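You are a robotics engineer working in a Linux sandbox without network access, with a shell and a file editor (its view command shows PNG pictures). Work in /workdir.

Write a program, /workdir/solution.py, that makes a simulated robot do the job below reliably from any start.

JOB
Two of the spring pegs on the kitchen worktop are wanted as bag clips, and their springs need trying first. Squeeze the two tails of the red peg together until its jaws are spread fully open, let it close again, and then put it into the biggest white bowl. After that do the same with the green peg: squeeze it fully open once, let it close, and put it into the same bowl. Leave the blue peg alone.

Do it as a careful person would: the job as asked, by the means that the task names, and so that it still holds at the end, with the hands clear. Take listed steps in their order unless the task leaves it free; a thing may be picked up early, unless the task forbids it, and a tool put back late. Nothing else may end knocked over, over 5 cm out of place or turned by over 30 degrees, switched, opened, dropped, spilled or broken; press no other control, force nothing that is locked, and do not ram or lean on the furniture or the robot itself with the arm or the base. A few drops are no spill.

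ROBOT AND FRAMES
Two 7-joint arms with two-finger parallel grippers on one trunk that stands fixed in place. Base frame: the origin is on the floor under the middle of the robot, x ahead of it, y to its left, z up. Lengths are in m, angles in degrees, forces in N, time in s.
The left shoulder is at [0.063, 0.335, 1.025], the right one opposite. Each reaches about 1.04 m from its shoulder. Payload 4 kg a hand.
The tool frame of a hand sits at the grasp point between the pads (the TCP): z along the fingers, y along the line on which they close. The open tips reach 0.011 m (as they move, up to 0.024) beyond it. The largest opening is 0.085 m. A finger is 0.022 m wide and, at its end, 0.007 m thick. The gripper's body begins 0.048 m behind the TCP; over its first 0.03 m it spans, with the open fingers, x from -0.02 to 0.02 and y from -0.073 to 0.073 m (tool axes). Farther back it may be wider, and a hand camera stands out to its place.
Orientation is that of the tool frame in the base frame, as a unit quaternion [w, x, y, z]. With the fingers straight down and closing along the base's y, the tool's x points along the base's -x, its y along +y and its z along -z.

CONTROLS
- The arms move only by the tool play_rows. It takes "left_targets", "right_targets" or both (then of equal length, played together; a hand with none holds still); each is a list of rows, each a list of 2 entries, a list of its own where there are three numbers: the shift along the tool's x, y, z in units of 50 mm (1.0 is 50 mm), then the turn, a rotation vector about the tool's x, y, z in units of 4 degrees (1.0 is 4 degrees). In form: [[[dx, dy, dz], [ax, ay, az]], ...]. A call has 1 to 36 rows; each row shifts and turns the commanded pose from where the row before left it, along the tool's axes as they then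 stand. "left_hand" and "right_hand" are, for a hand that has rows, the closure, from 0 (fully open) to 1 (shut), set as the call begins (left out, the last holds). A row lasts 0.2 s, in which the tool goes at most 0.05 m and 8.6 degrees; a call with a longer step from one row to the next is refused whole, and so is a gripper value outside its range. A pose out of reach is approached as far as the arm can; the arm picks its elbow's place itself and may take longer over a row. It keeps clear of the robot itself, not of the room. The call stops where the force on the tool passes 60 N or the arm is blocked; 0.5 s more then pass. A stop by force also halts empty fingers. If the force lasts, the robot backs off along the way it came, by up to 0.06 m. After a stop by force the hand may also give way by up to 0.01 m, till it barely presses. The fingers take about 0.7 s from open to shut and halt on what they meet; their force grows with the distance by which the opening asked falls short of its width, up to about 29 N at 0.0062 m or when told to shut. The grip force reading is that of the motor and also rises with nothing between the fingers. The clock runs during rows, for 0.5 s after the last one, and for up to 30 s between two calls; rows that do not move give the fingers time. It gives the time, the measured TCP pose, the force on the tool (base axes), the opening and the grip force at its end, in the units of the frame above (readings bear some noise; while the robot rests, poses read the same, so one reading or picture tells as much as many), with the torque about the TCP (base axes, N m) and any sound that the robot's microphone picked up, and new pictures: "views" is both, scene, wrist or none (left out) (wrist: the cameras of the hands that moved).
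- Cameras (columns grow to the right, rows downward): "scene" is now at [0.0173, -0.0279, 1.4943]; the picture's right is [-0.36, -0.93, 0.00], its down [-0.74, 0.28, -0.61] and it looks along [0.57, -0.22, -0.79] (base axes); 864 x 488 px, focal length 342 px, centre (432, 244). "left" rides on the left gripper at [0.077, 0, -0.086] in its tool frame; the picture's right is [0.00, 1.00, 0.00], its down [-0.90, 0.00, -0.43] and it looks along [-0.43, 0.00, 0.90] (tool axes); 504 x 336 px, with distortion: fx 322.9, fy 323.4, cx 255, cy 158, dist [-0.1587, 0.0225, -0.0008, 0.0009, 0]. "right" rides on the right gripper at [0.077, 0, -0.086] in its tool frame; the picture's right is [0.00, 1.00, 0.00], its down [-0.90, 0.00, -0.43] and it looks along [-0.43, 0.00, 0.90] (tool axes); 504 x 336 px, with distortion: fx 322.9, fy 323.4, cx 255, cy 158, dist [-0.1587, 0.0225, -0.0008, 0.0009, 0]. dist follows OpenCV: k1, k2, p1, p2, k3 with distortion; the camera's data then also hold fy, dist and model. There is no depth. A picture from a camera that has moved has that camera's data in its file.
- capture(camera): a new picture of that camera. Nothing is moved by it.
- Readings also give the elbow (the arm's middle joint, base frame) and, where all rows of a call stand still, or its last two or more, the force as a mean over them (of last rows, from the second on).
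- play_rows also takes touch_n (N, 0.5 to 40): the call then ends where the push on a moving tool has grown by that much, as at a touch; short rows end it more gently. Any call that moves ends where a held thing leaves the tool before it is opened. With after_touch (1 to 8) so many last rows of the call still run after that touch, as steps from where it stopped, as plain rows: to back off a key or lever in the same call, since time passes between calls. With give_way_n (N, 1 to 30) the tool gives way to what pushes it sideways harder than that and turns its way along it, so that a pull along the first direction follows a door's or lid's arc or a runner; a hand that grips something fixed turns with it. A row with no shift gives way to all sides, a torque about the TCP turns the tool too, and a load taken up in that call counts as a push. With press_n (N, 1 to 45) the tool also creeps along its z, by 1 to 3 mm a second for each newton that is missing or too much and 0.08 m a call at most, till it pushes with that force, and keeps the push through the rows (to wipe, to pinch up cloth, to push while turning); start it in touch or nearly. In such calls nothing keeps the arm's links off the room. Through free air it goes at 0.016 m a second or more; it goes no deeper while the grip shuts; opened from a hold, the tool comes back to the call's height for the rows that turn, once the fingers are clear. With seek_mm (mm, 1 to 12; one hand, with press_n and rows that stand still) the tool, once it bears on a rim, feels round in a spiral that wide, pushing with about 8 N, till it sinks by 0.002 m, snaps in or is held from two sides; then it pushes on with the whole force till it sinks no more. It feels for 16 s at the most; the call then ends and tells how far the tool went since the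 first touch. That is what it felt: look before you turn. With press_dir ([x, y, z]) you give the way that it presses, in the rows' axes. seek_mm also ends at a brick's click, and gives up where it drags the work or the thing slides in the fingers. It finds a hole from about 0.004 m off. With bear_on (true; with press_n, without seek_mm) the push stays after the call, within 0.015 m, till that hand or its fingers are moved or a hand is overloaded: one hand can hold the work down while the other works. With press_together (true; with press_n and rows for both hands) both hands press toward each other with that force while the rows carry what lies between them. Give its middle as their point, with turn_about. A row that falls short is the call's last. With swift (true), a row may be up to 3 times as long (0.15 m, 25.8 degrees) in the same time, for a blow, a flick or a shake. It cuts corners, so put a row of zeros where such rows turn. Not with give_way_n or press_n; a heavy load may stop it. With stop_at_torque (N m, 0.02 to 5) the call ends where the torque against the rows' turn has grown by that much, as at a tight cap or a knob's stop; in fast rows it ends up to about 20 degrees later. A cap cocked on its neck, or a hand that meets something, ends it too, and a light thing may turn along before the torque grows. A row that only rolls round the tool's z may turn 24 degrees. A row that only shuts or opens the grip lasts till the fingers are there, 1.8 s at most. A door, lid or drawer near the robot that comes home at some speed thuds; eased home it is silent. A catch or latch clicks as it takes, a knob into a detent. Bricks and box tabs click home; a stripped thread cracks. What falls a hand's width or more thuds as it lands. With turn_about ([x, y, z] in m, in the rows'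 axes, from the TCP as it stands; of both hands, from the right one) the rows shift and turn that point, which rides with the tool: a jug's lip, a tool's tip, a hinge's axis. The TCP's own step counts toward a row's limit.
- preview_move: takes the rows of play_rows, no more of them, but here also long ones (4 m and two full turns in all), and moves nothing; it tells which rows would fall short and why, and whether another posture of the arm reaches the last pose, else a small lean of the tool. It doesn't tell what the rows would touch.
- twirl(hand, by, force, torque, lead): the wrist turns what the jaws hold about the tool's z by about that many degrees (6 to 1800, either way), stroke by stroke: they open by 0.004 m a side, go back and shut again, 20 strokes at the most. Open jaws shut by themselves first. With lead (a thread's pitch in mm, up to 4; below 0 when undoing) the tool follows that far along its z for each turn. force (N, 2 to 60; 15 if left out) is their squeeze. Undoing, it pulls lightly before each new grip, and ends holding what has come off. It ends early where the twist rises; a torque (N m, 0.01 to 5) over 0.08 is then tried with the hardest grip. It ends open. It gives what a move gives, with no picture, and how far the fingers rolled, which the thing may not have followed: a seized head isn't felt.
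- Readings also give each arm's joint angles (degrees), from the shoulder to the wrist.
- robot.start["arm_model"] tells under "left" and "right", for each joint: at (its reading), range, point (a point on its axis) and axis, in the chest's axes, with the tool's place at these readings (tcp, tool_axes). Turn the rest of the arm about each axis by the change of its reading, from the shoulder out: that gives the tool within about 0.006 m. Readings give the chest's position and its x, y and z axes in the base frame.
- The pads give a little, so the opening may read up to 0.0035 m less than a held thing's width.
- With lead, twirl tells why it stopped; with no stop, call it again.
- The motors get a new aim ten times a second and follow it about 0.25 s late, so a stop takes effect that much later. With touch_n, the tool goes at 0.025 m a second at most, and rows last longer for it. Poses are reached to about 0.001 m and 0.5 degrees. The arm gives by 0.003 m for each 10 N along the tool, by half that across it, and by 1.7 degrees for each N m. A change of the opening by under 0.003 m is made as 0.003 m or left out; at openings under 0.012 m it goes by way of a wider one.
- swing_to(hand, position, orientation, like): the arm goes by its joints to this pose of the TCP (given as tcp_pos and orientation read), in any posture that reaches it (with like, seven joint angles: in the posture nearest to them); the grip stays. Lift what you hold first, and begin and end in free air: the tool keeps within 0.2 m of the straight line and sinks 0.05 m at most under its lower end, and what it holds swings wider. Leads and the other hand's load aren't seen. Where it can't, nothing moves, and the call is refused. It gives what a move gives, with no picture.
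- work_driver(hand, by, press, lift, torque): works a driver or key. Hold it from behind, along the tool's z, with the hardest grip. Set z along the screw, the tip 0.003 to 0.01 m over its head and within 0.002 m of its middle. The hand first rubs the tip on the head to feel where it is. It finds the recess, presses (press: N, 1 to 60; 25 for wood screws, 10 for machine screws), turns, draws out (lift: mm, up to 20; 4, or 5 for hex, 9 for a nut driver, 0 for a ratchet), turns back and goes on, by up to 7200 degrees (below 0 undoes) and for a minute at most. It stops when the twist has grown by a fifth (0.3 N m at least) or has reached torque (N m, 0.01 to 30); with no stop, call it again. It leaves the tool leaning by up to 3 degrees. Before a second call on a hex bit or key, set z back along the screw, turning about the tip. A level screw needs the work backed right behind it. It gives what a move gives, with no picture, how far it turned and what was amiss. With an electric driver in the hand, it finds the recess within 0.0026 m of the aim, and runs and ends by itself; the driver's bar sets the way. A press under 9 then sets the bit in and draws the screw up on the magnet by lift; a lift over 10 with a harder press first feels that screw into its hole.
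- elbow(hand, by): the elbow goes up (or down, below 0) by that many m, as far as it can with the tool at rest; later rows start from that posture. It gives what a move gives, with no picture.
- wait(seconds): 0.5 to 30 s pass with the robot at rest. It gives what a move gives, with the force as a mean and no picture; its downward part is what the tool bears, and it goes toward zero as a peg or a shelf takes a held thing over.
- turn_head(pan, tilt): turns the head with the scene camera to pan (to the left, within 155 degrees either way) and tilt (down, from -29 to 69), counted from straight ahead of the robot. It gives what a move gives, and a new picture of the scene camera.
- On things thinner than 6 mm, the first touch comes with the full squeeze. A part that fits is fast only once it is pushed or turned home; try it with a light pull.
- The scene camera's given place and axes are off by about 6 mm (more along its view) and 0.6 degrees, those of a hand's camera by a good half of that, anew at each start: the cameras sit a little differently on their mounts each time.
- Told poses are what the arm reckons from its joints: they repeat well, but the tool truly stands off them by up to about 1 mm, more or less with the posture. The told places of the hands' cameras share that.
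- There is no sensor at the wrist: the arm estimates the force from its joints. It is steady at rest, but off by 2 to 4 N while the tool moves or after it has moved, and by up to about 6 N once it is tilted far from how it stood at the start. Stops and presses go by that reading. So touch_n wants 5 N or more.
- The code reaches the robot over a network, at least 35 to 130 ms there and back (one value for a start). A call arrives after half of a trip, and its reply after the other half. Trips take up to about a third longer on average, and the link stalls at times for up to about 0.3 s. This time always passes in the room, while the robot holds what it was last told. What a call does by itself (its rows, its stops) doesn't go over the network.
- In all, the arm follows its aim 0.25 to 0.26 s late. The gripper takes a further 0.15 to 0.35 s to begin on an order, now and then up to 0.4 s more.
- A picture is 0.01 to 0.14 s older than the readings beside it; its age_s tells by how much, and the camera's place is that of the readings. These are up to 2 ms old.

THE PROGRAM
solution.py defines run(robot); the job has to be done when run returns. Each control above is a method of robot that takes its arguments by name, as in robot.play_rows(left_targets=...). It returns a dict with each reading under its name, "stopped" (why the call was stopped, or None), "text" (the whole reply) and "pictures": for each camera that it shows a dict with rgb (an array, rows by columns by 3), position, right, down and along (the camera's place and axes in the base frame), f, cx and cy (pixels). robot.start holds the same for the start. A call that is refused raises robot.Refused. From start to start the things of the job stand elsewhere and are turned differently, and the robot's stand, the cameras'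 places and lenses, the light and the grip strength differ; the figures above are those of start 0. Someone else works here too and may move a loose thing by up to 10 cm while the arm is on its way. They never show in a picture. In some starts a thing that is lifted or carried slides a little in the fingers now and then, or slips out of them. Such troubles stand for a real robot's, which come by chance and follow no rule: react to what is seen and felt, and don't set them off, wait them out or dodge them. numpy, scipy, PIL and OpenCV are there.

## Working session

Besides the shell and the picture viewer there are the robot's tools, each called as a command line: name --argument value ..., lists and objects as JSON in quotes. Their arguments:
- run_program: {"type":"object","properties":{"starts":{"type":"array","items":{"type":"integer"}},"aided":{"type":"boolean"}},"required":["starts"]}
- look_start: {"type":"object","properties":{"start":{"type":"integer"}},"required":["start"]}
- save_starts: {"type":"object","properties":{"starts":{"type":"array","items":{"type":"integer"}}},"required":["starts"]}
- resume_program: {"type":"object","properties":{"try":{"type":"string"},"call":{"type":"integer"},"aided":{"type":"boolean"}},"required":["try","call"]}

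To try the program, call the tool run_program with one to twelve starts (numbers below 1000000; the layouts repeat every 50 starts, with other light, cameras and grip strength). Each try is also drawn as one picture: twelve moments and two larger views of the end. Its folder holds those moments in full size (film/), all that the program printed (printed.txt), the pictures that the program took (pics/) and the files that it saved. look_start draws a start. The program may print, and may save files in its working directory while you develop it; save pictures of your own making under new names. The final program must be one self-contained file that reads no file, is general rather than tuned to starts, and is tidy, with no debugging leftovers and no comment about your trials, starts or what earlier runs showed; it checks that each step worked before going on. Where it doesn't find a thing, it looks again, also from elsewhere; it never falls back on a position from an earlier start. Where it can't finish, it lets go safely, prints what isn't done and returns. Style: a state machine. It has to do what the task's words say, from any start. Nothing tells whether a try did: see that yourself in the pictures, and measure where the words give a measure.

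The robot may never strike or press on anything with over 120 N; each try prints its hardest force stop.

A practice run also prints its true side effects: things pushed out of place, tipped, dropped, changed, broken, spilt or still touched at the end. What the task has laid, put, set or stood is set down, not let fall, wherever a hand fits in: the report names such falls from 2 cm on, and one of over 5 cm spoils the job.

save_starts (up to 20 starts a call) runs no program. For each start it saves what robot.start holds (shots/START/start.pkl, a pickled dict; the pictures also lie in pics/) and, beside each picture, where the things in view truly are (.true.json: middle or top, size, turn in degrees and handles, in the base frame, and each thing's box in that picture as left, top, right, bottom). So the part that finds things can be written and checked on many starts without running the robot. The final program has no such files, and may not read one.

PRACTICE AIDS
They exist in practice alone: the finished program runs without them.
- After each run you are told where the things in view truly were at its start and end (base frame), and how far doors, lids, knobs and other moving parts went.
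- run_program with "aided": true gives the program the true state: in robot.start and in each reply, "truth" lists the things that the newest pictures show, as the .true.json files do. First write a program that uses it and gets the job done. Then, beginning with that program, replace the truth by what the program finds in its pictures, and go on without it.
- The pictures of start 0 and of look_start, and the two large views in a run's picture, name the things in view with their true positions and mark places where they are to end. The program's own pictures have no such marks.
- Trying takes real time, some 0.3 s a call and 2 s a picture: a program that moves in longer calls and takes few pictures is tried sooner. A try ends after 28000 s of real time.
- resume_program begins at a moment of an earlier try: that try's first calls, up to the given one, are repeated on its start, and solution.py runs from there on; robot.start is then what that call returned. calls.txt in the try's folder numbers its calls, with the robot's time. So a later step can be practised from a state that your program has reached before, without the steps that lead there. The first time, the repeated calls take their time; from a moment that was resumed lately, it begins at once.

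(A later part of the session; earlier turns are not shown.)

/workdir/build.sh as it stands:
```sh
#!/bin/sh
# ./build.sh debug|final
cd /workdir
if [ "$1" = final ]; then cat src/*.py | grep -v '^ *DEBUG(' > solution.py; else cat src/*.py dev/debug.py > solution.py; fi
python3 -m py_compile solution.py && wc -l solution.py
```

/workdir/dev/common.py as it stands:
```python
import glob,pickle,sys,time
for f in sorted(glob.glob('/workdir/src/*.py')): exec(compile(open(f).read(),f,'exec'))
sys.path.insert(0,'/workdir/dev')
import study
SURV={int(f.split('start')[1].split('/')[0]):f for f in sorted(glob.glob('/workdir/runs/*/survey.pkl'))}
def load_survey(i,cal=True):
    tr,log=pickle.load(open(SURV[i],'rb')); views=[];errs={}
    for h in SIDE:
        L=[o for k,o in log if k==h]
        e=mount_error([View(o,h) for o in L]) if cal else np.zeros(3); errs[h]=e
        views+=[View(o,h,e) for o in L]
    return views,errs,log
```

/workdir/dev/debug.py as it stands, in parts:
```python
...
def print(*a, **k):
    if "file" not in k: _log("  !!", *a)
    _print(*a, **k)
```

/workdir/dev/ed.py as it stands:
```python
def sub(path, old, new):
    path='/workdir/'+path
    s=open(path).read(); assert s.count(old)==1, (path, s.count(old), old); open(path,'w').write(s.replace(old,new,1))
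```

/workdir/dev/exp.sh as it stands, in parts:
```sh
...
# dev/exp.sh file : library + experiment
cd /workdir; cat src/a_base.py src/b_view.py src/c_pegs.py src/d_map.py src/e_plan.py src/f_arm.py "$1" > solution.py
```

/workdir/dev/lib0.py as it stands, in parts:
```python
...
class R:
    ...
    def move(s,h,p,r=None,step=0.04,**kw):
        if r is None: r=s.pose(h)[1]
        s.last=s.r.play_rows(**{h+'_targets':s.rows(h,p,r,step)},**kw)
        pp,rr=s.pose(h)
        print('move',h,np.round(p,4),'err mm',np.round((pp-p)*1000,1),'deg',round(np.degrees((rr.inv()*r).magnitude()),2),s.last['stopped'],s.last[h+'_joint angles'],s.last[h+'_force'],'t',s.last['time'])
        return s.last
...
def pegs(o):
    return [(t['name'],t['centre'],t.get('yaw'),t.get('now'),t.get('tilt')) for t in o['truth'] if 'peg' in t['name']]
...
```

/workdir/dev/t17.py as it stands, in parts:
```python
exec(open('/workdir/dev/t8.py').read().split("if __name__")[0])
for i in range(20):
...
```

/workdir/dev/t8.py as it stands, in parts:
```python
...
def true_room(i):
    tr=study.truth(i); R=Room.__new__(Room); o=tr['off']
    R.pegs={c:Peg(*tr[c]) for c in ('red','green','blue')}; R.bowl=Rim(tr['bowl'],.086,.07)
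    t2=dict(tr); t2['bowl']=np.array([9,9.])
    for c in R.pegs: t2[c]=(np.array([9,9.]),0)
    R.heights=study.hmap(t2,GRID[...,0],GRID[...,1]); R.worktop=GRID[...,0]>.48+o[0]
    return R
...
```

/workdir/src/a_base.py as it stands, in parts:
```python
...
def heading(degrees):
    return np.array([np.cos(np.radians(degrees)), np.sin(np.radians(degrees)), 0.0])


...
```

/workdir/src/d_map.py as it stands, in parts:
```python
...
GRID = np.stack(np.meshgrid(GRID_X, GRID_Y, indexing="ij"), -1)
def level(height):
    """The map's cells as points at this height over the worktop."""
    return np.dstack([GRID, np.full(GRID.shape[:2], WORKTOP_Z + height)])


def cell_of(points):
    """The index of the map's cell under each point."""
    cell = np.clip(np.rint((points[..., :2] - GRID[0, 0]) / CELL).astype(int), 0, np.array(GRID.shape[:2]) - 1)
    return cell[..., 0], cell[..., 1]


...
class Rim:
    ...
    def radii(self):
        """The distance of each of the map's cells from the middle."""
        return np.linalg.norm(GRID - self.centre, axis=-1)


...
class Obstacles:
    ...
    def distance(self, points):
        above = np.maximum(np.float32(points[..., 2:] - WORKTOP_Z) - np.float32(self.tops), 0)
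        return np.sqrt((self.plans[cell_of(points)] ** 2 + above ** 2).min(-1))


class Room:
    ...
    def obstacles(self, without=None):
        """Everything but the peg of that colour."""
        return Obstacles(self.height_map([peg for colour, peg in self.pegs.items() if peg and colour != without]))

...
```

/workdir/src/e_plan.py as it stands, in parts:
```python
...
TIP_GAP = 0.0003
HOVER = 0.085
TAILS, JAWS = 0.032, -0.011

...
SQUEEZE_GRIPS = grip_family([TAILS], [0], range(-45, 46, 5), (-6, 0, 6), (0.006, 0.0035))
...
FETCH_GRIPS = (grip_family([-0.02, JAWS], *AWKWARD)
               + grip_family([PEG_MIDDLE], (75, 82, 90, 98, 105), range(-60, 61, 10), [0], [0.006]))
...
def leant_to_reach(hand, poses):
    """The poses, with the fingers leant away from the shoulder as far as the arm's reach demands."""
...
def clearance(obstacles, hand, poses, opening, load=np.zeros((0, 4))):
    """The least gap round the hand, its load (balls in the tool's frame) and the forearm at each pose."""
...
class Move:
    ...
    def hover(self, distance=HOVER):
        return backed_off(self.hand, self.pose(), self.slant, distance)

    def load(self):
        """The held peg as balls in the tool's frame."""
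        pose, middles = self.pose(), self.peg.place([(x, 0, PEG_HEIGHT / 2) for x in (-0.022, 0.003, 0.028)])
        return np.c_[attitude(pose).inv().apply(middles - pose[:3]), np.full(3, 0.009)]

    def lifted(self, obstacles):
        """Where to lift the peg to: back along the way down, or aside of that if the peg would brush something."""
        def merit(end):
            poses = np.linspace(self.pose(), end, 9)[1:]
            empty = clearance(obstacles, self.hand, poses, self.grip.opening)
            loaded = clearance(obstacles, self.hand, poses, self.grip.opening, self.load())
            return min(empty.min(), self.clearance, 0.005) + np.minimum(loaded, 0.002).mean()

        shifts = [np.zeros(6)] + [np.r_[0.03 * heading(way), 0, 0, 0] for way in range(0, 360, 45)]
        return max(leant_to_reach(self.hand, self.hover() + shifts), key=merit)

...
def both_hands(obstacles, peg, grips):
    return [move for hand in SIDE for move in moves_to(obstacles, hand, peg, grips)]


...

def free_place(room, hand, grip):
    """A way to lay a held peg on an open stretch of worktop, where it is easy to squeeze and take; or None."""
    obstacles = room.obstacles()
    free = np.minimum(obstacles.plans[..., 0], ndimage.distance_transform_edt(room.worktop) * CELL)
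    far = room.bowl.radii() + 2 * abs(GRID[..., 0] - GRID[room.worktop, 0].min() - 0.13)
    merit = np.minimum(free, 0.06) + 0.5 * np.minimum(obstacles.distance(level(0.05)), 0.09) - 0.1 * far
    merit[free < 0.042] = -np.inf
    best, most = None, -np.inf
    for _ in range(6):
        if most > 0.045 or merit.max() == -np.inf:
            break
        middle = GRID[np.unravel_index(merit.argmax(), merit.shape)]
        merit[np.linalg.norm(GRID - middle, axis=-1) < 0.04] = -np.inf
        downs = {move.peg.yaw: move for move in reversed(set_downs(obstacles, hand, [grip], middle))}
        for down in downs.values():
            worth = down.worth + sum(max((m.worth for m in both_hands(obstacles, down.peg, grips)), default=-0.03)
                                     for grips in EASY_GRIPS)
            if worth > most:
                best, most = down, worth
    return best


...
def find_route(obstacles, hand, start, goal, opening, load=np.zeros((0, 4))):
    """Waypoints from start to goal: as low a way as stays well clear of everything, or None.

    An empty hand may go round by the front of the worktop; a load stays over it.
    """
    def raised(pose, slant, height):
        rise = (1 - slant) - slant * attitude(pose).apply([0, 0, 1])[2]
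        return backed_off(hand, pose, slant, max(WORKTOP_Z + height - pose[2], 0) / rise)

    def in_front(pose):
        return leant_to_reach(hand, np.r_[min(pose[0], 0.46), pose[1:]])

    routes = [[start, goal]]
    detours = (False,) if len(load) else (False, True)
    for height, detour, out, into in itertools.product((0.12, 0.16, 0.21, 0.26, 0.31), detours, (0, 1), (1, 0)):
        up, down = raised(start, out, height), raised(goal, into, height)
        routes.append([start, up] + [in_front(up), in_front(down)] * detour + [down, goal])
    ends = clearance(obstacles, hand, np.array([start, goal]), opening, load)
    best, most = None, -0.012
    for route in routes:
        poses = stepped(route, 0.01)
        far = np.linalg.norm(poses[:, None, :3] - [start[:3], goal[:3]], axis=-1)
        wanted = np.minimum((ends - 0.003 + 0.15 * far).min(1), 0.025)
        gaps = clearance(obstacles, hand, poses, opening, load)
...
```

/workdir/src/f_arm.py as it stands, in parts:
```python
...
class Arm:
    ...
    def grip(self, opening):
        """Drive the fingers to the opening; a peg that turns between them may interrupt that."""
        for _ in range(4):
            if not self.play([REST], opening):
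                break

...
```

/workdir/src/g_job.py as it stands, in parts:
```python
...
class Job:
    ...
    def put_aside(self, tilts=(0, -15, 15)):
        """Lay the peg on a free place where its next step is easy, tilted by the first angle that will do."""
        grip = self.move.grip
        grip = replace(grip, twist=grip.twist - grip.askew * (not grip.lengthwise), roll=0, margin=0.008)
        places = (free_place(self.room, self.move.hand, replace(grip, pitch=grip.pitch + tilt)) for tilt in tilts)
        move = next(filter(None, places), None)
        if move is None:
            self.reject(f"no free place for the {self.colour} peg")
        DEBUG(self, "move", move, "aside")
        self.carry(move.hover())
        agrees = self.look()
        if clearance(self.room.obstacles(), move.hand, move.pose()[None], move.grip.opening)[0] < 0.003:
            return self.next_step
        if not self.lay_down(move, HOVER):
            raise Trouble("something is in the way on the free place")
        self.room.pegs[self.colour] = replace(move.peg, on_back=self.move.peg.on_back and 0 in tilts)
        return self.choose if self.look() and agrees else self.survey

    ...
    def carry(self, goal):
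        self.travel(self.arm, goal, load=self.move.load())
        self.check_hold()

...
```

```bash
cd /workdir && python3 - <<'E'
exec(open('/workdir/dev/ed.py').read())
sub('src/e_plan.py', "HOVER = 0.085\n", "HOVER, LOW_HOVER = 0.085, 0.04\n")
sub('src/e_plan.py', "return max(leant_to_reach(self.hand, self.hover() + shifts), key=merit)", "return max(leant_to_reach(self.hand, self.hover(LOW_HOVER) + shifts), key=merit)")
sub('src/e_plan.py', "np.r_[0.03 * heading(way), 0, 0, 0]", "np.r_[0.015 * heading(way), 0, 0, 0]")
sub('src/e_plan.py', """    merit = np.minimum(free, 0.06) + 0.5 * np.minimum(obstacles.distance(level(0.05)), 0.09) - 0.1 * far
""", """    merit = np.minimum(free, 0.06) + 0.5 * np.minimum(obstacles.distance(level(0.05)), 0.09) - 0.1 * far
    for peg in filter(None, room.pegs.values()):
        merit += 0.15 * np.minimum(np.linalg.norm(GRID - peg.pivot, axis=-1) - 0.15, 0)
""")
E
sed -n 1,60p dev/t8.py
```

```text
exec(open('/workdir/dev/common.py').read())
def true_room(i):
    tr=study.truth(i); R=Room.__new__(Room); o=tr['off']
    R.pegs={c:Peg(*tr[c]) for c in ('red','green','blue')}; R.bowl=Rim(tr['bowl'],.086,.07)
    t2=dict(tr); t2['bowl']=np.array([9,9.])
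    for c in R.pegs: t2[c]=(np.array([9,9.]),0)
    R.heights=study.hmap(t2,GRID[...,0],GRID[...,1]); R.worktop=GRID[...,0]>.48+o[0]
    return R
if __name__=='__main__':
  for i in map(int,sys.argv[1:]):
    R=true_room(i)
    for c in('red','green'):
        t=time.time(); ob=R.obstacles(c); out=[]
        for name,G in(('sq',SQUEEZE_GRIPS),('bw',BOWL_GRIPS),('fe',FETCH_GRIPS)):
            M=sorted(sum((moves_to(ob,h,R.pegs[c],G) for h in SIDE),[]),key=lambda m:-m.worth)
            if M:
                m=M[0];g=m.grip; out.append(f'{name} {m.hand[0]} cl{m.clearance*1e3:.0f} a{g.along*1e3:.0f} t{g.twist:.0f} p{g.pitch} r{g.roll} o{g.opening*1e3:.0f} s{m.slant}')
            else: out.append(name+' -')
        print(i,c,' | '.join(out),round(time.time()-t,1))
```

```bash
cd /workdir && python3 - <<'E'
exec(open('/workdir/dev/ed.py').read())
sub('src/e_plan.py', """        shifts = [np.zeros(6)] + [np.r_[0.015 * heading(way), 0, 0, 0] for way in range(0, 360, 45)]
        return max(leant_to_reach(self.hand, self.hover(LOW_HOVER) + shifts), key=merit)
""", """        low = self.hover(LOW_HOVER)
        clear = clearance(obstacles, self.hand, low[None], self.grip.opening, self.load())[0] > 0.015
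        shifts = [np.zeros(6)] + [np.r_[0.03 * heading(way), 0, 0, 0] for way in range(0, 360, 45)]
        return max(leant_to_reach(self.hand, (low if clear else self.hover()) + shifts), key=merit)
""")
sub('src/e_plan.py', '''"""Where to lift the peg to: back along the way down, or aside of that if the peg would brush something."""''',
 '''"""Where to lift the peg to: back till it is clear, or aside of that if it would brush something."""''')
sub('src/e_plan.py', """    detours = (False,) if len(load) else (False, True)
    for height, detour, out, into in itertools.product((0.12, 0.16, 0.21, 0.26, 0.31), detours, (0, 1), (1, 0)):
""", """    heights, detours = (0.12, 0.16, 0.21, 0.26, 0.31), (False, True)
    if len(load):
        heights, detours = (0.06, 0.09, *heights), (False,)
    for height, detour, out, into in itertools.product(heights, detours, (0, 1), (1, 0)):
""")
sub('src/e_plan.py', "An empty hand may go round by the front of the worktop; a load stays over it.", "An empty hand may go round by the front of the worktop; a load stays over it, and low.")
sub('src/g_job.py', "        self.carry(move.hover())\n", "        self.carry(move.hover(LOW_HOVER))\n")
E
cat > dev/t21.py <<'E'
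exec(open('/workdir/dev/t8.py').read().split("if __name__")[0])
import multiprocessing as mp
def one(i):
    out=[]
    for c in('red','green'):
        R=true_room(i)
        if c=='green': R.pegs['red']=None
        ob=R.obstacles(c); peg=R.pegs[c]; R.pegs[c]=None
        M=both_hands(ob,peg,FETCH_GRIPS)
        if not M: continue
        m=max(M,key=lambda m:m.worth); g=m.grip
        g=replace(g,twist=g.twist-g.askew*(not g.lengthwise),roll=0,margin=0.008)
        d=next(filter(None,(free_place(R,m.hand,replace(g,pitch=g.pitch+t)) for t in(0,-15,15))),None)
        if d is None: out.append(f'{i}{c[0]} NOPLACE'); continue
        up=m.lifted(ob); r=find_route(ob,m.hand,up,d.hover(LOW_HOVER),0.014 if not g.lengthwise else .061,m.load())
        S=[x for x in both_hands(ob,d.peg,SQUEEZE_GRIPS)]
        out.append(f"{i}{c[0]} up{(up[2]-.91)*100:.0f} top{'NONE' if r is None else round((max(p[2] for p in r)-.91)*100)} blue{np.linalg.norm(d.peg.pivot-R.pegs['blue'].pivot)*100:.0f} sq{max(x.clearance for x in S)*1e3:.0f}")
    return out
with mp.Pool(4) as P: print(' | '.join(sum(P.map(one,range(20)),[])))
E
time python3 dev/t21.py
```

```text
0r up6 top6 blue14 sq33 | 0g up6 top6 blue12 sq35 | 1r up6 top9 blue10 sq35 | 1g up6 top6 blue12 sq34 | 2r up6 top9 blue15 sq33 | 2g up6 top6 blue12 sq33 | 3r up6 top6 blue11 sq34 | 3g up6 top12 blue26 sq31 | 4r up6 top6 blue12 sq34 | 4g up5 top5 blue12 sq35 | 5r up9 top6 blue11 sq34 | 5g up6 top6 blue12 sq34 | 6r up6 top6 blue11 sq33 | 6g up7 top7 blue12 sq35 | 7r up11 top16 blue12 sq35 | 7g up6 top9 blue12 sq35 | 8r up6 top7 blue11 sq34 | 8g up7 top9 blue12 sq35 | 9r up6 top12 blue11 sq35 | 9g up6 top6 blue12 sq35 | 10r up6 top6 blue16 sq30 | 10g up6 top6 blue12 sq33 | 11r up6 top6 blue11 sq35 | 11g up6 top6 blue12 sq35 | 12r up6 top6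 blue15 sq33 | 12g up6 top12 blue27 sq35 | 13r up6 top6 blue12 sq35 | 13g up7 top7 blue12 sq35 | 14r up6 top6 blue12 sq35 | 14g up6 top6 blue12 sq35 | 15r up6 top6 blue11 sq35 | 15g up5 top5 blue12 sq34 | 16r up6 top6 blue15 sq30 | 16g up6 top6 blue12 sq35 | 17r up6 top6 blue12 sq34 | 17g up6 top6 blue12 sq35 | 18r up6 top6 blue12 sq33 | 18g up6 top7 blue11 sq34 | 19r up6 top6 blue12 sq35 | 19g up7 top26 blue12 sq34
real	0m37.206s
user	1m6.175s
sys	0m1.533s
```

```bash
cd /workdir && sed -i 's/ sq{max(x.clearance for x in S)\*1e3:.0f}")/ {d.peg.pivot.round(2)}")/; s/range(20)/[3,12,19,10,16,2]/' dev/t21.py && python3 dev/t21.py; python3 - <<'E'
exec(open('/workdir/dev/t8.py').read().split("if __name__")[0])
for i in (3,12,19): R=true_room(i); print(i,R.bowl.centre.round(2),{c:p.pivot.round(2).tolist() for c,p in R.pegs.items()})
E
```

```text
3r up6 top6 blue11 [0.69 0.06] | 3g up6 top12 blue26 [ 0.59 -0.24] | 12r up6 top6 blue15 [0.74 0.05] | 12g up6 top12 blue27 [ 0.59 -0.25] | 19r up6 top6 blue12 [0.61 0.12] | 19g up7 top26 blue12 [0.61 0.12] | 10r up6 top6 blue16 [ 0.68 -0.01] | 10g up6 top6 blue12 [0.65 0.03] | 16r up6 top6 blue15 [ 0.69 -0.04] | 16g up6 top6 blue12 [0.61 0.07] | 2r up6 top9 blue15 [0.68 0.01] | 2g up6 top6 blue12 [0.65 0.04]
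3 [ 0.69 -0.12] {'red': [0.71, 0.09], 'green': [0.55, 0.09], 'blue': [0.59, 0.02]}
12 [ 0.69 -0.12] {'red': [0.7, 0.01], 'green': [0.61, 0.06], 'blue': [0.59, 0.02]}
19 [ 0.63 -0.09] {'red': [0.64, 0.03], 'green': [0.77, 0.2], 'blue': [0.54, 0.02]}
```

```bash
cd /workdir && python3 - <<'E'
exec(open('/workdir/dev/ed.py').read())
sub('src/e_plan.py', '''def free_place(room, hand, grip):
    """A way to lay a held peg on an open stretch of worktop, where it is easy to squeeze and take; or None."""
''', '''def free_place(room, hand, grip, near):
    """A way to lay a held peg on an open stretch of worktop, where it is easy to squeeze and take; or None."""
''')
sub('src/e_plan.py', """    far = room.bowl.radii() + 2 * abs(GRID[..., 0] - GRID[room.worktop, 0].min() - 0.13)
    merit = np.minimum(free, 0.06) + 0.5 * np.minimum(obstacles.distance(level(0.05)), 0.09) - 0.1 * far
    for peg in filter(None, room.pegs.values()):
        merit += 0.15 * np.minimum(np.linalg.norm(GRID - peg.pivot, axis=-1) - 0.15, 0)
""", """    from_edge = GRID[..., 0] - GRID[room.worktop, 0].min()
    out_of_the_way = distances(room.bowl.centre) + 0.6 * distances(near) + 2 * abs(from_edge - 0.14)
    merit = np.minimum(free, 0.06) + 0.5 * np.minimum(obstacles.distance(level(0.05)), 0.09) - 0.1 * out_of_the_way
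    for peg in filter(None, room.pegs.values()):
        merit += 0.15 * np.minimum(distances(peg.pivot), 0.15)
""")
sub('src/e_plan.py', "merit[np.linalg.norm(GRID - middle, axis=-1) < 0.04] = -np.inf", "merit[distances(middle) < 0.04] = -np.inf")
sub('src/d_map.py', '''def cell_of(points):''', '''def distances(point):
    """The distance of each of the map's cells from a point."""
    return np.linalg.norm(GRID - point, axis=-1)


def cell_of(points):''')
sub('src/d_map.py', '''        """The distance of each of the map's cells from the middle."""
        return np.linalg.norm(GRID - self.centre, axis=-1)
''', '''        return distances(self.centre)
''')
sub('src/g_job.py', """        places = (free_place(self.room, self.move.hand, replace(grip, pitch=grip.pitch + tilt)) for tilt in tilts)
""", """        places = (free_place(self.room, self.move.hand, replace(grip, pitch=grip.pitch + tilt), self.move.peg.pivot)
                  for tilt in tilts)
""")
E
sed -i 's/\[3,12,19,10,16,2\]/range(20)/; s/pitch=g.pitch+t))/pitch=g.pitch+t),peg.pivot)/' dev/t21.py; python3 dev/t21.py | sed 's/ up[0-9]* top/ t/g; s/blue/b/g; s/0\././g'
```

```text
0r t6 b14 [ .68 -.03] | 0g t6 b10 [.62 .04] | 1r t6 b10 [ .69 -.06] | 1g t6 b13 [.67 .07] | 2r t6 b13 [.62 .17] | 2g t6 b12 [.65 .04] | 3r t6 b12 [.69 .08] | 3g t7 b10 [.67 .08] | 4r t6 b11 [.67 .09] | 4g t5 b11 [.7  .01] | 5r t6 b15 [ .74 -.04] | 5g t6 b13 [.67 .07] | 6r t6 b11 [ .7 -. ] | 6g t7 b13 [.67 .12] | 7r t16 b13 [.67 .12] | 7g t9 b13 [.67 .12] | 8r t7 b10 [.62 .14] | 8g t9 b11 [.65 .1 ] | 9r t12 b11 [.64 .06] | 9g t6 b13 [.62 .12] | 10r t6 b12 [.65 .  ] | 10g t6 b11 [.65 .03] | 11r t6 b11 [.65 .04] | 11g t6 b13 [.62 .13] | 12r t6 b15 [.74 .05] | 12g t6 b10 [.67 .09] | 13r t6 b13 [.62 .12] | 13g t7 b11 [.65 .04] | 14r t6 b13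 [.67 .17] | 14g t6 b13 [.67 .17] | 15r t6 b10 [.62 .04] | 15g t5 b13 [.62 .07] | 16r t6 b15 [ .69 -.04] | 16g t6 b10 [.62 .04] | 17r t6 b13 [.62 .12] | 17g t6 b11 [.65 .03] | 18r t6 b15 [ .74 -.02] | 18g t7 b13 [.67 .12] | 19r t9 b10 [.62 .09] | 19g t26 b13 [.62 .12]
```

```bash
cd /workdir && ./build.sh debug && cat src/*.py | awk 'length>120'
```

```text
1393 solution.py
```

run_program --starts '[115,150,157,159,119,116,108,103]'

```text
start 115: the program ran to its end; ended at 248 s after 141 calls; force stops 0; side effects: none; picture: runs/037_start115/film.png
truly, at the start (base frame, m): first peg lever middle [0.562, 0.022, 0.915], turned to -0.0 degrees (shut 0.0, open 24.0); clothes peg middle [0.564, 0.011, 0.915], turned -160.0 degrees; noodle bowl middle [0.611, -0.198, 0.946], turned -173.0 degrees; fifth peg lever middle [0.698, 0.158, 0.915], turned to -0.0 degrees (shut 0.0, open 24.0); clothes peg middle [0.696, 0.148, 0.915], turned 175.0 degrees; clothes peg middle [0.539, -0.036, 0.915], turned 180.0 degrees; fourth peg lever middle [0.541, -0.025, 0.915], turned to -0.0 degrees (shut 0.0, open 24.0); dipping dish middle [0.58, 0.2, 0.927], turned 180.0 degrees; dipping sauce bottle lid middle [0.7, 0.2, 1.073], turned -90.0 degrees; dish sponge middle [0.545, 0.35, 0.925]; dipping sauce bottle middle [0.7, 0.2, 0.994], turned -90.0 degrees
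truly, at the end (base frame, m): first peg lever middle [0.608, -0.197, 0.919], turned to -0.0 degrees (shut 0.0, open 24.0); clothes peg middle [0.616, -0.204, 0.919], turned -120.0 degrees; noodle bowl middle [0.611, -0.198, 0.946], turned -173.0 degrees; fifth peg lever middle [0.613, -0.195, 0.93], turned to -0.0 degrees (shut 0.0, open 24.0); clothes peg middle [0.611, -0.206, 0.93], turned 179.0 degrees; dish sponge middle [0.545, 0.35, 0.925]; green scouring sponge middle [0.545, 0.53, 0.922]; mango cube middle [0.613, -0.448, 0.925], turned -176.0 degrees; mango cube middle [0.612, -0.413, 0.925], turned -171.0 degrees; mango plate middle [0.63, -0.43, 0.919], turned 171.0 degrees; mango cube middle [0.649, -0.449, 0.925], turned 180.0 degrees; mango cube middle [0.65, -0.412, 0.925], turned -169.0 degrees; dipping dish middle [0.58, 0.2, 0.927], turned 180.0 degrees; dipping sauce bottle lid middle [0.7, 0.2, 1.073], turned -90.0 degrees
truly, parts that move: first peg lever turns from 0 (shut) to 24 (open) degrees: -0 at the start, -0 to 24 on the way, -0 at the end; fifth peg lever turns from 0 (shut) to 24 (open) degrees: -0 at the start, -0 to 24 on the way, -0 at the end; fourth peg lever turns from 0 (shut) to 24 (open) degrees: -0 at the start, -0 to -0 on the way, -0 at the end; steamer switch slides from 0 (shut) to 2 (open) mm: -0 at the start, -0 to -0 on the way, -0 at the end; blender speed dial turns from 0 (shut) to 120 (open) degrees: 0 at the start, 0 to 0 on the way, 0 at the end; blender drive turns from 0 (shut) to 180 (open) degrees: -0 at the start, -0 to -0 on the way, -0 at the end

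start 150: the program ran to its end; ended at 217 s after 122 calls; force stops 0; side effects: none; picture: runs/037_start150/film.png
truly, at the start (base frame, m): first peg lever middle [0.674, -0.033, 0.915], turned to -0.0 degrees (shut 0.0, open 24.0); clothes peg middle [0.67, -0.023, 0.915], turned 30.0 degrees; noodle bowl middle [0.623, -0.197, 0.946], turned 123.0 degrees; fifth peg lever middle [0.55, 0.01, 0.915], turned to -0.0 degrees (shut 0.0, open 24.0); clothes peg middle [0.557, 0.018, 0.915], turned -32.0 degrees; fourth peg lever middle [0.541, -0.025, 0.915], turned to -0.0 degrees (shut 0.0, open 24.0); clothes peg middle [0.539, -0.036, 0.915], turned 180.0 degrees; dipping dish middle [0.58, 0.2, 0.927], turned 180.0 degrees; dish sponge middle [0.545, 0.35, 0.925]; dipping sauce bottle middle [0.7, 0.2, 0.994], turned -90.0 degrees; mango cube middle [0.612, -0.413, 0.925], turned -171.0 degrees
truly, at the end (base frame, m): first peg lever middle [0.619, -0.2, 0.919], turned to -0.0 degrees (shut 0.0, open 24.0); noodle bowl middle [0.623, -0.197, 0.946], turned 123.0 degrees; fifth peg lever middle [0.627, -0.201, 0.93], turned to -0.0 degrees (shut 0.0, open 24.0); clothes peg middle [0.619, -0.194, 0.93], turned 61.0 degrees; dish sponge middle [0.545, 0.35, 0.925]; green scouring sponge middle [0.545, 0.53, 0.922]; mango cube middle [0.612, -0.413, 0.925], turned -171.0 degrees; mango cube middle [0.613, -0.448, 0.925], turned -176.0 degrees; mango plate middle [0.63, -0.43, 0.919], turned 171.0 degrees; mango cube middle [0.649, -0.449, 0.925], turned 180.0 degrees; mango cube middle [0.65, -0.412, 0.925], turned -169.0 degrees; dipping dish middle [0.58, 0.2, 0.927], turned 180.0 degrees; dipping sauce bottle lid middle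 [0.7, 0.2, 1.073], turned -90.0 degrees
truly, parts that move: first peg lever turns from 0 (shut) to 24 (open) degrees: -0 at the start, -0 to 24 on the way, -0 at the end; fifth peg lever turns from 0 (shut) to 24 (open) degrees: -0 at the start, -0 to 24 on the way, -0 at the end; fourth peg lever turns from 0 (shut) to 24 (open) degrees: -0 at the start, -0 to -0 on the way, -0 at the end; steamer switch slides from 0 (shut) to 2 (open) mm: -0 at the start, -0 to -0 on the way, -0 at the end; blender speed dial turns from 0 (shut) to 120 (open) degrees: 0 at the start, 0 to 0 on the way, 0 at the end; blender drive turns from 0 (shut) to 180 (open) degrees: -0 at the start, -0 to -0 on the way, -0 at the end

start 157: the program ran to its end; ended at 142 s after 74 calls; force stops 0; side effects: none; picture: runs/037_start157/film.png
truly, at the start (base frame, m): first peg lever middle [0.826, 0.223, 0.915], turned to -0.0 degrees (shut 0.0, open 24.0); clothes peg middle [0.82, 0.231, 0.915], turned 47.0 degrees; noodle bowl middle [0.676, -0.177, 0.946], turned 94.0 degrees; fifth peg lever middle [0.565, 0.281, 0.915], turned to -0.0 degrees (shut 0.0, open 24.0); clothes peg middle [0.554, 0.281, 0.915], turned 98.0 degrees; clothes peg middle [0.589, 0.014, 0.915], turned 180.0 degrees; fourth peg lever middle [0.591, 0.025, 0.915], turned to -0.0 degrees (shut 0.0, open 24.0); dish sponge middle [0.595, 0.4, 0.925]; dipping dish middle [0.63, 0.25, 0.927], turned 180.0 degrees; dipping sauce bottle lid middle [0.75, 0.25, 1.073], turned -90.0 degrees; green scouring sponge middle [0.595, 0.58, 0.922]; dipping sauce bottle middle [0.75, 0.25, 0.994], turned -90.0 degrees; mango cube middle [0.662, -0.364, 0.925], turned -171.0 degrees; steamer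 switch middle [0.827, 0.04, 0.945], slid to -0.0 (shut 0.0, open 0.002)
truly, at the end (base frame, m): first peg lever middle [0.612, 0.119, 0.915], turned to -0.0 degrees (shut 0.0, open 24.0); clothes peg middle [0.604, 0.126, 0.916], turned 60.0 degrees; noodle bowl middle [0.676, -0.177, 0.946], turned 94.0 degrees; fifth peg lever middle [0.565, 0.281, 0.915], turned to -0.0 degrees (shut 0.0, open 24.0); clothes peg middle [0.554, 0.281, 0.915], turned 98.0 degrees; clothes peg middle [0.589, 0.014, 0.915], turned 180.0 degrees; fourth peg lever middle [0.591, 0.025, 0.915], turned to -0.0 degrees (shut 0.0, open 24.0); mango cube middle [0.662, -0.364, 0.925], turned -171.0 degrees; dish sponge middle [0.595, 0.4, 0.925]; rice cup middle [0.85, -0.18, 0.953], turned -167.0 degrees; mango cube middle [0.7, -0.362, 0.925], turned -169.0 degrees; mango plate middle [0.68, -0.38, 0.919], turned 171.0 degrees; mango cube middle [0.663, -0.399, 0.925], turned -176.0 degrees; green scouring sponge middle [0.595, 0.58, 0.922]; mango cube middle [0.699, -0.399, 0.925], turned 180.0 degrees; steamer switch middle [0.827, 0.04, 0.945], slid to -0.0 (shut 0.0, open 0.002)
truly, parts that move: first peg lever turns from 0 (shut) to 24 (open) degrees: -0 at the start, -0 to -0 on the way, -0 at the end; fifth peg lever turns from 0 (shut) to 24 (open) degrees: -0 at the start, -0 to -0 on the way, -0 at the end; fourth peg lever turns from 0 (shut) to 24 (open) degrees: -0 at the start, -0 to -0 on the way, -0 at the end; steamer switch slides from 0 (shut) to 2 (open) mm: -0 at the start, -0 to -0 on the way, -0 at the end; blender speed dial turns from 0 (shut) to 120 (open) degrees: 0 at the start, 0 to 0 on the way, 0 at the end; blender drive turns from 0 (shut) to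 180 (open) degrees: -0 at the start, -0 to -0 on the way, -0 at the end
Trouble: the red peg is not where it was
Trouble: the right arm fell short
Trouble: no way there for the right hand
Trouble: no way there for the right hand
Trouble: no way there for the right hand
Trouble: no way there for the right hand
Trouble: no way there for the right hand
Trouble: no way there for the right hand
Trouble: no way there for the right hand
Not done: the red peg has not been squeezed open.
Not done: the red peg is not in the bowl.
Not done: the green peg has not been squeezed open.
Not done: the green peg is not in the bowl.

start 159: the program ran to its end; ended at 182 s after 98 calls; force stops 0; side effects: none; picture: runs/037_start159/film.png
truly, at the start (base frame, m): first peg lever middle [0.497, -0.063, 0.915], turned to -0.0 degrees (shut 0.0, open 24.0); clothes peg middle [0.507, -0.066, 0.915], turned -99.0 degrees; noodle bowl middle [0.64, -0.12, 0.946], turned 171.0 degrees; fifth peg lever middle [0.644, 0.191, 0.915], turned to -0.0 degrees (shut 0.0, open 24.0); clothes peg middle [0.644, 0.18, 0.915], turned -167.0 degrees; clothes peg middle [0.539, 0.014, 0.915], turned 180.0 degrees; fourth peg lever middle [0.541, 0.025, 0.915], turned to -0.0 degrees (shut 0.0, open 24.0); dipping dish middle [0.58, 0.25, 0.927], turned 180.0 degrees; dipping sauce bottle lid middle [0.7, 0.25, 1.073], turned -90.0 degrees; dish sponge middle [0.545, 0.4, 0.925]; mango cube middle [0.612, -0.363, 0.925], turned -171.0 degrees; dipping sauce bottle middle [0.7, 0.25, 0.994], turned -90.0 degrees
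truly, at the end (base frame, m): first peg lever middle [0.642, -0.117, 0.919], turned to -0.0 degrees (shut 0.0, open 24.0); noodle bowl middle [0.64, -0.12, 0.946], turned 171.0 degrees; fifth peg lever middle [0.636, -0.116, 0.93], turned to -0.0 degrees (shut 0.0, open 24.0); clothes peg middle [0.638, -0.127, 0.93], turned -158.0 degrees; dish sponge middle [0.545, 0.4, 0.925]; green scouring sponge middle [0.545, 0.58, 0.922]; mango cube middle [0.613, -0.398, 0.925], turned -176.0 degrees; mango cube middle [0.612, -0.363, 0.925], turned -171.0 degrees; mango plate middle [0.63, -0.38, 0.919], turned 171.0 degrees; dipping dish middle [0.58, 0.25, 0.927], turned 180.0 degrees; mango cube middle [0.649, -0.399, 0.925], turned 180.0 degrees; mango cube middle [0.65, -0.362, 0.925], turned -169.0 degrees; dipping sauce bottle lid middle [0.7, 0.25, 1.073], turned -90.0 degrees; dipping sauce bottle middle [0.7, 0.25, 0.994], turned -90.0 degrees
truly, parts that move: first peg lever turns from 0 (shut) to 24 (open) degrees: -0 at the start, -0 to 24 on the way, -0 at the end; fifth peg lever turns from 0 (shut) to 24 (open) degrees: -0 at the start, -0 to 24 on the way, -0 at the end; fourth peg lever turns from 0 (shut) to 24 (open) degrees: -0 at the start, -0 to -0 on the way, -0 at the end; steamer switch slides from 0 (shut) to 2 (open) mm: -0 at the start, -0 to -0 on the way, -0 at the end; blender speed dial turns from 0 (shut) to 120 (open) degrees: 0 at the start, 0 to 0 on the way, 0 at the end; blender drive turns from 0 (shut) to 180 (open) degrees: -0 at the start, -0 to -0 on the way, -0 at the end

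start 119: the program ran to its end; ended at 608 s after 297 calls; force stops 0; side effects: none; picture: runs/037_start119/film.png
truly, at the start (base frame, m): first peg lever middle [0.637, 0.029, 0.915], turned to -0.0 degrees (shut 0.0, open 24.0); clothes peg middle [0.637, 0.039, 0.915], turned 9.0 degrees; noodle bowl middle [0.627, -0.094, 0.946], turned -94.0 degrees; fifth peg lever middle [0.774, 0.2, 0.915], turned to -0.0 degrees (shut 0.0, open 24.0); clothes peg middle [0.768, 0.191, 0.915], turned 158.0 degrees; dipping dish middle [0.58, 0.25, 0.927], turned 180.0 degrees; dipping sauce bottle lid middle [0.7, 0.25, 1.073], turned -90.0 degrees; dish sponge middle [0.545, 0.4, 0.925]; clothes peg middle [0.539, 0.014, 0.915], turned 180.0 degrees; fourth peg lever middle [0.541, 0.025, 0.915], turned to -0.0 degrees (shut 0.0, open 24.0); dipping sauce bottle middle [0.7, 0.25, 0.994], turned -90.0 degrees; mango cube middle [0.612, -0.363, 0.925], turned -171.0 degrees
truly, at the end (base frame, m): first peg lever middle [0.628, -0.098, 0.919], turned to -0.0 degrees (shut 0.0, open 24.0); clothes peg middle [0.626, -0.088, 0.919], turned -179.0 degrees; noodle bowl middle [0.626, -0.094, 0.946], turned -95.0 degrees; fifth peg lever middle [0.631, -0.091, 0.93], turned to -0.0 degrees (shut 0.0, open 24.0); clothes peg middle [0.621, -0.091, 0.93], turned 100.0 degrees; dish sponge middle [0.545, 0.4, 0.925]; green scouring sponge middle [0.545, 0.58, 0.922]; mango cube middle [0.613, -0.398, 0.925], turned -176.0 degrees; mango cube middle [0.612, -0.363, 0.925], turned -171.0 degrees; mango plate middle [0.63, -0.38, 0.919], turned 171.0 degrees; dipping dish middle [0.58, 0.25, 0.927], turned 180.0 degrees; mango cube middle [0.649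, -0.399, 0.925], turned 180.0 degrees; mango cube middle [0.65, -0.362, 0.925], turned -169.0 degrees; dipping sauce bottle lid middle [0.7, 0.25, 1.073], turned -90.0 degrees; dipping sauce bottle middle [0.7, 0.25, 0.994], turned -90.0 degrees
truly, parts that move: first peg lever turns from 0 (shut) to 24 (open) degrees: -0 at the start, -0 to 24 on the way, -0 at the end; fifth peg lever turns from 0 (shut) to 24 (open) degrees: -0 at the start, -0 to 24 on the way, -0 at the end; fourth peg lever turns from 0 (shut) to 24 (open) degrees: -0 at the start, -0 to -0 on the way, -0 at the end; steamer switch slides from 0 (shut) to 2 (open) mm: -0 at the start, -0 to -0 on the way, -0 at the end; blender speed dial turns from 0 (shut) to 120 (open) degrees: 0 at the start, 0 to 0 on the way, 0 at the end; blender drive turns from 0 (shut) to 180 (open) degrees: -0 at the start, -0 to -0 on the way, -0 at the end
Trouble: the red peg is not where it was
Trouble: the fingers met something on the way down
Trouble: the left arm was stopped: stopped in row 1 (left hand): the held thing left the tool; the commanded pose is now the measured one
Trouble: the fingers did not get hold of the red peg
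Trouble: the right arm was stopped: stopped in row 1 (right hand): the held thing left the tool; the commanded pose is now the measured one

start 116: the program ran to its end; ended at 299 s after 157 calls; force stops 0; side effects: none; picture: runs/037_start116/film.png
truly, at the start (base frame, m): first peg lever middle [0.733, -0.033, 0.915], turned to -0.0 degrees (shut 0.0, open 24.0); clothes peg middle [0.744, -0.03, 0.915], turned -64.0 degrees; noodle bowl middle [0.589, -0.176, 0.946], turned -162.0 degrees; fifth peg lever middle [0.597, 0.015, 0.915], turned to -0.0 degrees (shut 0.0, open 24.0); clothes peg middle [0.606, 0.02, 0.915], turned -49.0 degrees; dipping dish middle [0.58, 0.2, 0.927], turned -180.0 degrees; clothes peg middle [0.539, -0.036, 0.915], turned -180.0 degrees; fourth peg lever middle [0.541, -0.025, 0.915], turned to -0.0 degrees (shut 0.0, open 24.0); dipping sauce bottle lid middle [0.7, 0.2, 1.073], turned -90.0 degrees; mango cube middle [0.612, -0.413, 0.925], turned -171.0 degrees; dish sponge middle [0.545, 0.35, 0.925]; mango cube middle [0.613, -0.448, 0.925], turned -176.0 degrees; mango cube middle [0.65, -0.412, 0.925], turned -169.0 degrees; mango plate middle [0.63, -0.43, 0.919], turned 171.0 degrees; dipping sauce bottle middle [0.7, 0.2, 0.994], turned -90.0 degrees; mango cube middle [0.649, -0.449, 0.925], turned 180.0 degrees
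truly, at the end (base frame, m): clothes peg middle [0.592, -0.171, 0.919], turned 0.0 degrees; noodle bowl middle [0.589, -0.176, 0.946], turned -162.0 degrees; fifth peg lever middle [0.594, -0.174, 0.93], turned to -0.0 degrees (shut 0.0, open 24.0); clothes peg middle [0.586, -0.18, 0.93], turned 141.0 degrees; dish sponge middle [0.545, 0.35, 0.925]; mango cube middle [0.612, -0.413, 0.925], turned -171.0 degrees; mango cube middle [0.613, -0.448, 0.925], turned -176.0 degrees; mango plate middle [0.63, -0.43, 0.919], turned 171.0 degrees; mango cube middle [0.649, -0.449, 0.925], turned 180.0 degrees; mango cube middle [0.65, -0.412, 0.925], turned -169.0 degrees; dipping dish middle [0.58, 0.2, 0.927], turned -180.0 degrees; dipping sauce bottle lid middle [0.7, 0.2, 1.073], turned -90.0 degrees
truly, parts that move: first peg lever turns from 0 (shut) to 24 (open) degrees: -0 at the start, -0 to 24 on the way, -0 at the end; fifth peg lever turns from 0 (shut) to 24 (open) degrees: -0 at the start, -0 to 24 on the way, -0 at the end; fourth peg lever turns from 0 (shut) to 24 (open) degrees: -0 at the start, -0 to -0 on the way, -0 at the end; steamer switch slides from 0 (shut) to 2 (open) mm: -0 at the start, -0 to -0 on the way, -0 at the end; blender speed dial turns from 0 (shut) to 120 (open) degrees: 0 at the start, 0 to 0 on the way, 0 at the end; blender drive turns from 0 (shut) to 180 (open) degrees: -0 at the start, -0 to -0 on the way, -0 at the end
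Trouble: the red peg is not where it was

start 108: the program ran to its end; ended at 192 s after 107 calls; force stops 0; side effects: none; picture: runs/037_start108/film.png
truly, at the start (base frame, m): first peg lever middle [0.527, 0.134, 0.915], turned to -0.0 degrees (shut 0.0, open 24.0); clothes peg middle [0.516, 0.135, 0.915], turned 93.0 degrees; noodle bowl middle [0.579, -0.068, 0.946], turned -85.0 degrees; dipping dish middle [0.58, 0.3, 0.927], turned 180.0 degrees; dipping sauce bottle lid middle [0.7, 0.3, 1.073], turned -90.0 degrees; fourth peg lever middle [0.541, 0.075, 0.915], turned to -0.0 degrees (shut 0.0, open 24.0); clothes peg middle [0.539, 0.064, 0.915], turned 180.0 degrees; dipping sauce bottle middle [0.7, 0.3, 0.994], turned -90.0 degrees; dish sponge middle [0.545, 0.45, 0.925]; mango cube middle [0.612, -0.313, 0.925], turned -171.0 degrees; mango plate middle [0.63, -0.33, 0.919], turned 171.0 degrees; mango cube middle [0.65, -0.312, 0.925], turned -169.0 degrees; mango cube middle [0.649, -0.349, 0.925], turned 180.0 degrees; steamer switch middle [0.777, 0.09, 0.945], slid to -0.0 (shut 0.0, open 0.002)
truly, at the end (base frame, m): first peg lever middle [0.583, -0.063, 0.919], turned to -0.0 degrees (shut 0.0, open 24.0); noodle bowl middle [0.579, -0.068, 0.946], turned -85.0 degrees; fifth peg lever middle [0.577, -0.073, 0.93], turned to -0.0 degrees (shut 0.0, open 24.0); clothes peg middle [0.575, -0.063, 0.93], turned 21.0 degrees; dish sponge middle [0.545, 0.45, 0.925]; dipping dish middle [0.58, 0.3, 0.927], turned 180.0 degrees; mango cube middle [0.613, -0.348, 0.925], turned -176.0 degrees; green scouring sponge middle [0.545, 0.63, 0.922]; dipping sauce bottle lid middle [0.7, 0.3, 1.073], turned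 -90.0 degrees; mango cube middle [0.612, -0.313, 0.925], turned -171.0 degrees; mango plate middle [0.63, -0.33, 0.919], turned 171.0 degrees; mango cube middle [0.649, -0.349, 0.925], turned 180.0 degrees; mango cube middle [0.65, -0.312, 0.925], turned -169.0 degrees; dipping sauce bottle middle [0.7, 0.3, 0.994], turned -90.0 degrees
truly, parts that move: first peg lever turns from 0 (shut) to 24 (open) degrees: -0 at the start, -0 to 24 on the way, -0 at the end; fourth peg lever turns from 0 (shut) to 24 (open) degrees: -0 at the start, -0 to -0 on the way, -0 at the end; steamer switch slides from 0 (shut) to 2 (open) mm: -0 at the start, -0 to -0 on the way, -0 at the end; fifth peg lever turns from 0 (shut) to 24 (open) degrees: -0 at the start, -0 to 24 on the way, -0 at the end; blender speed dial turns from 0 (shut) to 120 (open) degrees: 0 at the start, 0 to 0 on the way, 0 at the end; blender drive turns from 0 (shut) to 180 (open) degrees: -0 at the start, -0 to -0 on the way, -0 at the end

start 103: the program ran to its end; ended at 236 s after 122 calls; force stops 0; side effects: none; picture: runs/037_start103/film.png
truly, at the start (base frame, m): first peg lever middle [0.717, 0.086, 0.915], turned to -0.0 degrees (shut 0.0, open 24.0); clothes peg middle [0.713, 0.096, 0.915], turned 30.0 degrees; noodle bowl middle [0.69, -0.12, 0.946], turned 171.0 degrees; fifth peg lever middle [0.544, 0.089, 0.915], turned to -0.0 degrees (shut 0.0, open 24.0); clothes peg middle [0.553, 0.086, 0.915], turned -100.0 degrees; clothes peg middle [0.589, 0.014, 0.915], turned 180.0 degrees; fourth peg lever middle [0.591, 0.025, 0.915], turned to -0.0 degrees (shut 0.0, open 24.0); dipping dish middle [0.63, 0.25, 0.927], turned 180.0 degrees
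truly, at the end (base frame, m): first peg lever middle [0.685, -0.123, 0.919], turned to -0.0 degrees (shut 0.0, open 24.0); clothes peg middle [0.693, -0.116, 0.919], turned -39.0 degrees; noodle bowl middle [0.69, -0.12, 0.946], turned 171.0 degrees; fifth peg lever middle [0.686, -0.118, 0.93], turned to -0.0 degrees (shut 0.0, open 24.0); clothes peg middle [0.696, -0.122, 0.93], turned -101.0 degrees; dish sponge middle [0.595, 0.4, 0.925]; green scouring sponge middle [0.595, 0.58, 0.922]; mango cube middle [0.663, -0.399, 0.925], turned -176.0 degrees; mango cube middle [0.662, -0.364, 0.925], turned -171.0 degrees; dipping dish middle [0.63, 0.25, 0.927], turned 180.0 degrees; mango plate middle [0.68, -0.38, 0.919], turned 171.0 degrees; mango cube middle [0.699, -0.399, 0.925], turned 180.0 degrees; mango cube middle [0.7, -0.362, 0.925], turned -169.0 degrees
truly, parts that move: first peg lever turns from 0 (shut) to 24 (open) degrees: -0 at the start, -0 to 24 on the way, -0 at the end; fifth peg lever turns from 0 (shut) to 24 (open) degrees: -0 at the start, -0 to 24 on the way, -0 at the end; fourth peg lever turns from 0 (shut) to 24 (open) degrees: -0 at the start, -0 to -0 on the way, -0 at the end; steamer switch slides from 0 (shut) to 2 (open) mm: -0 at the start, -0 to -0 on the way, -0 at the end; blender speed dial turns from 0 (shut) to 120 (open) degrees: 0 at the start, 0 to 0 on the way, 0 at the end; blender drive turns from 0 (shut) to 180 (open) degrees: -0 at the start, -0 to -0 on the way, -0 at the end
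Trouble: the red peg is not where it was
```

```bash
cd /workdir; python3 dev/brief.py runs/037_start157 runs/037_start119 | sed 's/ d[0-9] b([^)]*)//g'; grep -n -B14 -A6 "fell short" runs/037_start157/log.txt | cut -c1-210
```

```text
=== runs/037_start157 
[16s SURVEY] 
 put_aside r a-11 t20 p60 r0 cl8.8 @0.82,0.22,48 g12.8 aside r a-11 t0 p60 r0 cl13.8 @0.67,0.12,20 d1 
 squeeze l a32 t0 p0 r0 cl24.3 @0.67,0.12,22 !! the red peg is not where it was 
[113s SURVEY] !! the right arm fell short 
[141s SURVEY] !! no way there for the right hand 
[141s SURVEY] !! no way there for the right hand 
[141s SURVEY] !! no way there for the right hand 
[141s SURVEY] !! no way there for the right hand 
[141s SURVEY] !! no way there for the right hand 
[141s SURVEY] !! no way there for the right hand 
[141s SURVEY] !! no way there for the right hand !! Not done: the red peg has not been squeezed open. !! Not done: the red peg is not in the bowl. !! Not done: the green peg has not been squeezed open. !! Not done: the green peg is not in the bowl.
=== runs/037_start119 
[14s SURVEY] 
 put_aside l a4 t-90 p10 r0 cl19.7 @0.64,0.03,9 !! the red peg is not where it was 
[67s SURVEY] 
 squeeze r a32 t0 p15 r6 cl-4.2 @0.72,-0.02,-12 d4 !! the fingers met something on the way down 
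[122s SURVEY] 
 squeeze l a30 t10 p20 r6 cl-2.8 @0.72,-0.02,-12 SQ(10.4,10.1,v0.19) g15.1 lifted [0.03, 0.0, 0.0, 3.883, -2.589, 0.0] aside l a30 t0 p20 r0 cl30.6 @0.62,0.08,20 !! the left arm was stopped: row 1 (left hand): the held thing left the tool 
[197s SURVEY] 
 put_aside r a30 t10 p10 r6 cl13.4 @0.74,-0.07,-27 g19.1 !! the fingers did not get hold of the red peg 
[266s SURVEY] 
 put_aside r a32 t0 p10 r6 cl17.4 @0.74,-0.08,-17 g17.1 lifted [0.03, 0.0, 0.0, 4.43, 1.534, 0.0] aside r a32 t0 p10 r0 cl34.7 @0.62,0.08,20 !! the right arm was stopped: row 1 (right hand): the held thing left the tool 
[331s SURVEY] 
 put_aside l a-11 t-170 p-30 r6 cl6.3 @0.78,-0.04,16 g13.6 lifted [0.021, -0.021, 0.0, 3.655, -3.08, 0.0] aside l a-11 t-180 p-30 r0 cl15.0 @0.63,0.09,-80 d5! LOOK(False,0) 
[422s SURVEY] 
 put_in_bowl r a-11 t-180 p15 r0 cl33.1 @0.63,0.09,-80 g13.9 lifted [-0.002, 0.011, -0.043, -2.011, -1.137, 0.0] down r a-11 t-180 p15 r0 cl9.7 d1 
 put_aside l a-11 t-150 p10 r0 cl15.1 @0.78,0.20,160 g13.9 aside l a-11 t-180 p10 r0 cl34.0 @0.63,0.12,160 d1 
 squeeze l a32 t-180 p0 r0 cl29.5 @0.63,0.12,159 SQ(9.9,18.9,v0.84) 
 put_in_bowl l a-11 t-180 p15 r0 cl33.1 @0.63,0.12,159 g13.9 lifted [0.011, -0.004, -0.043, 0.0, 0.0, 0.0] down l a-11 t-180 p15 r0 cl9.7 d9!
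24-  look ok=True surprise=0 bowl [ 0.6766 -0.1793] 0.87 red (0.6725,0.1223) yaw 21.5 spr 0.0 fit 0.96 joints [-90.6, -52.4, -110.9, 108.0, -133.2, 20.5, 88.0]
25-90s choose red
26-  squeeze: left a32 t0 p0 r0 o34 slant1.0 cl24.3 worth16.2 (0.6725,0.1223) yaw 21.5 spr 0.0 fit 0.96 [0.702, 0.134, 0.935, 0.0, -0.0, 21.506]
27-90s approach red
28-  route [[0.36, -0.44, 1.2, 10.0, -0.0, -0.0]]
29-  route [[0.7, 0.13, 1.02, 4.0, -1.0, 22.0]]
30-  look ok=True surprise=0 bowl [ 0.6766 -0.1793] 0.87 red (0.6729,0.1218) yaw 21.8 spr 0.0 fit 0.94 joints [-155.3, -56.6, -129.1, 26.7, -43.3, 100.5, -25.6]
31-104s reach_down red
32-  down 0.0005 None
33-  between#7 w 0.0336 f 0.0 spr 0.0 fit 0.00 vis 1.00 shift 0.0
34-  !! Trouble: the red peg is not where it was
35-109s recover red
36-113s survey red
37-  route [[0.36, 0.44, 1.2, 10.0, 0.0, 0.0]]
38:  !! Trouble: the right arm fell short
39-141s recover red
40-141s survey red
41-  !! Trouble: no way there for the right hand
42-141s recover red
43-141s survey red
44-  !! Trouble: no way there for the right hand
```

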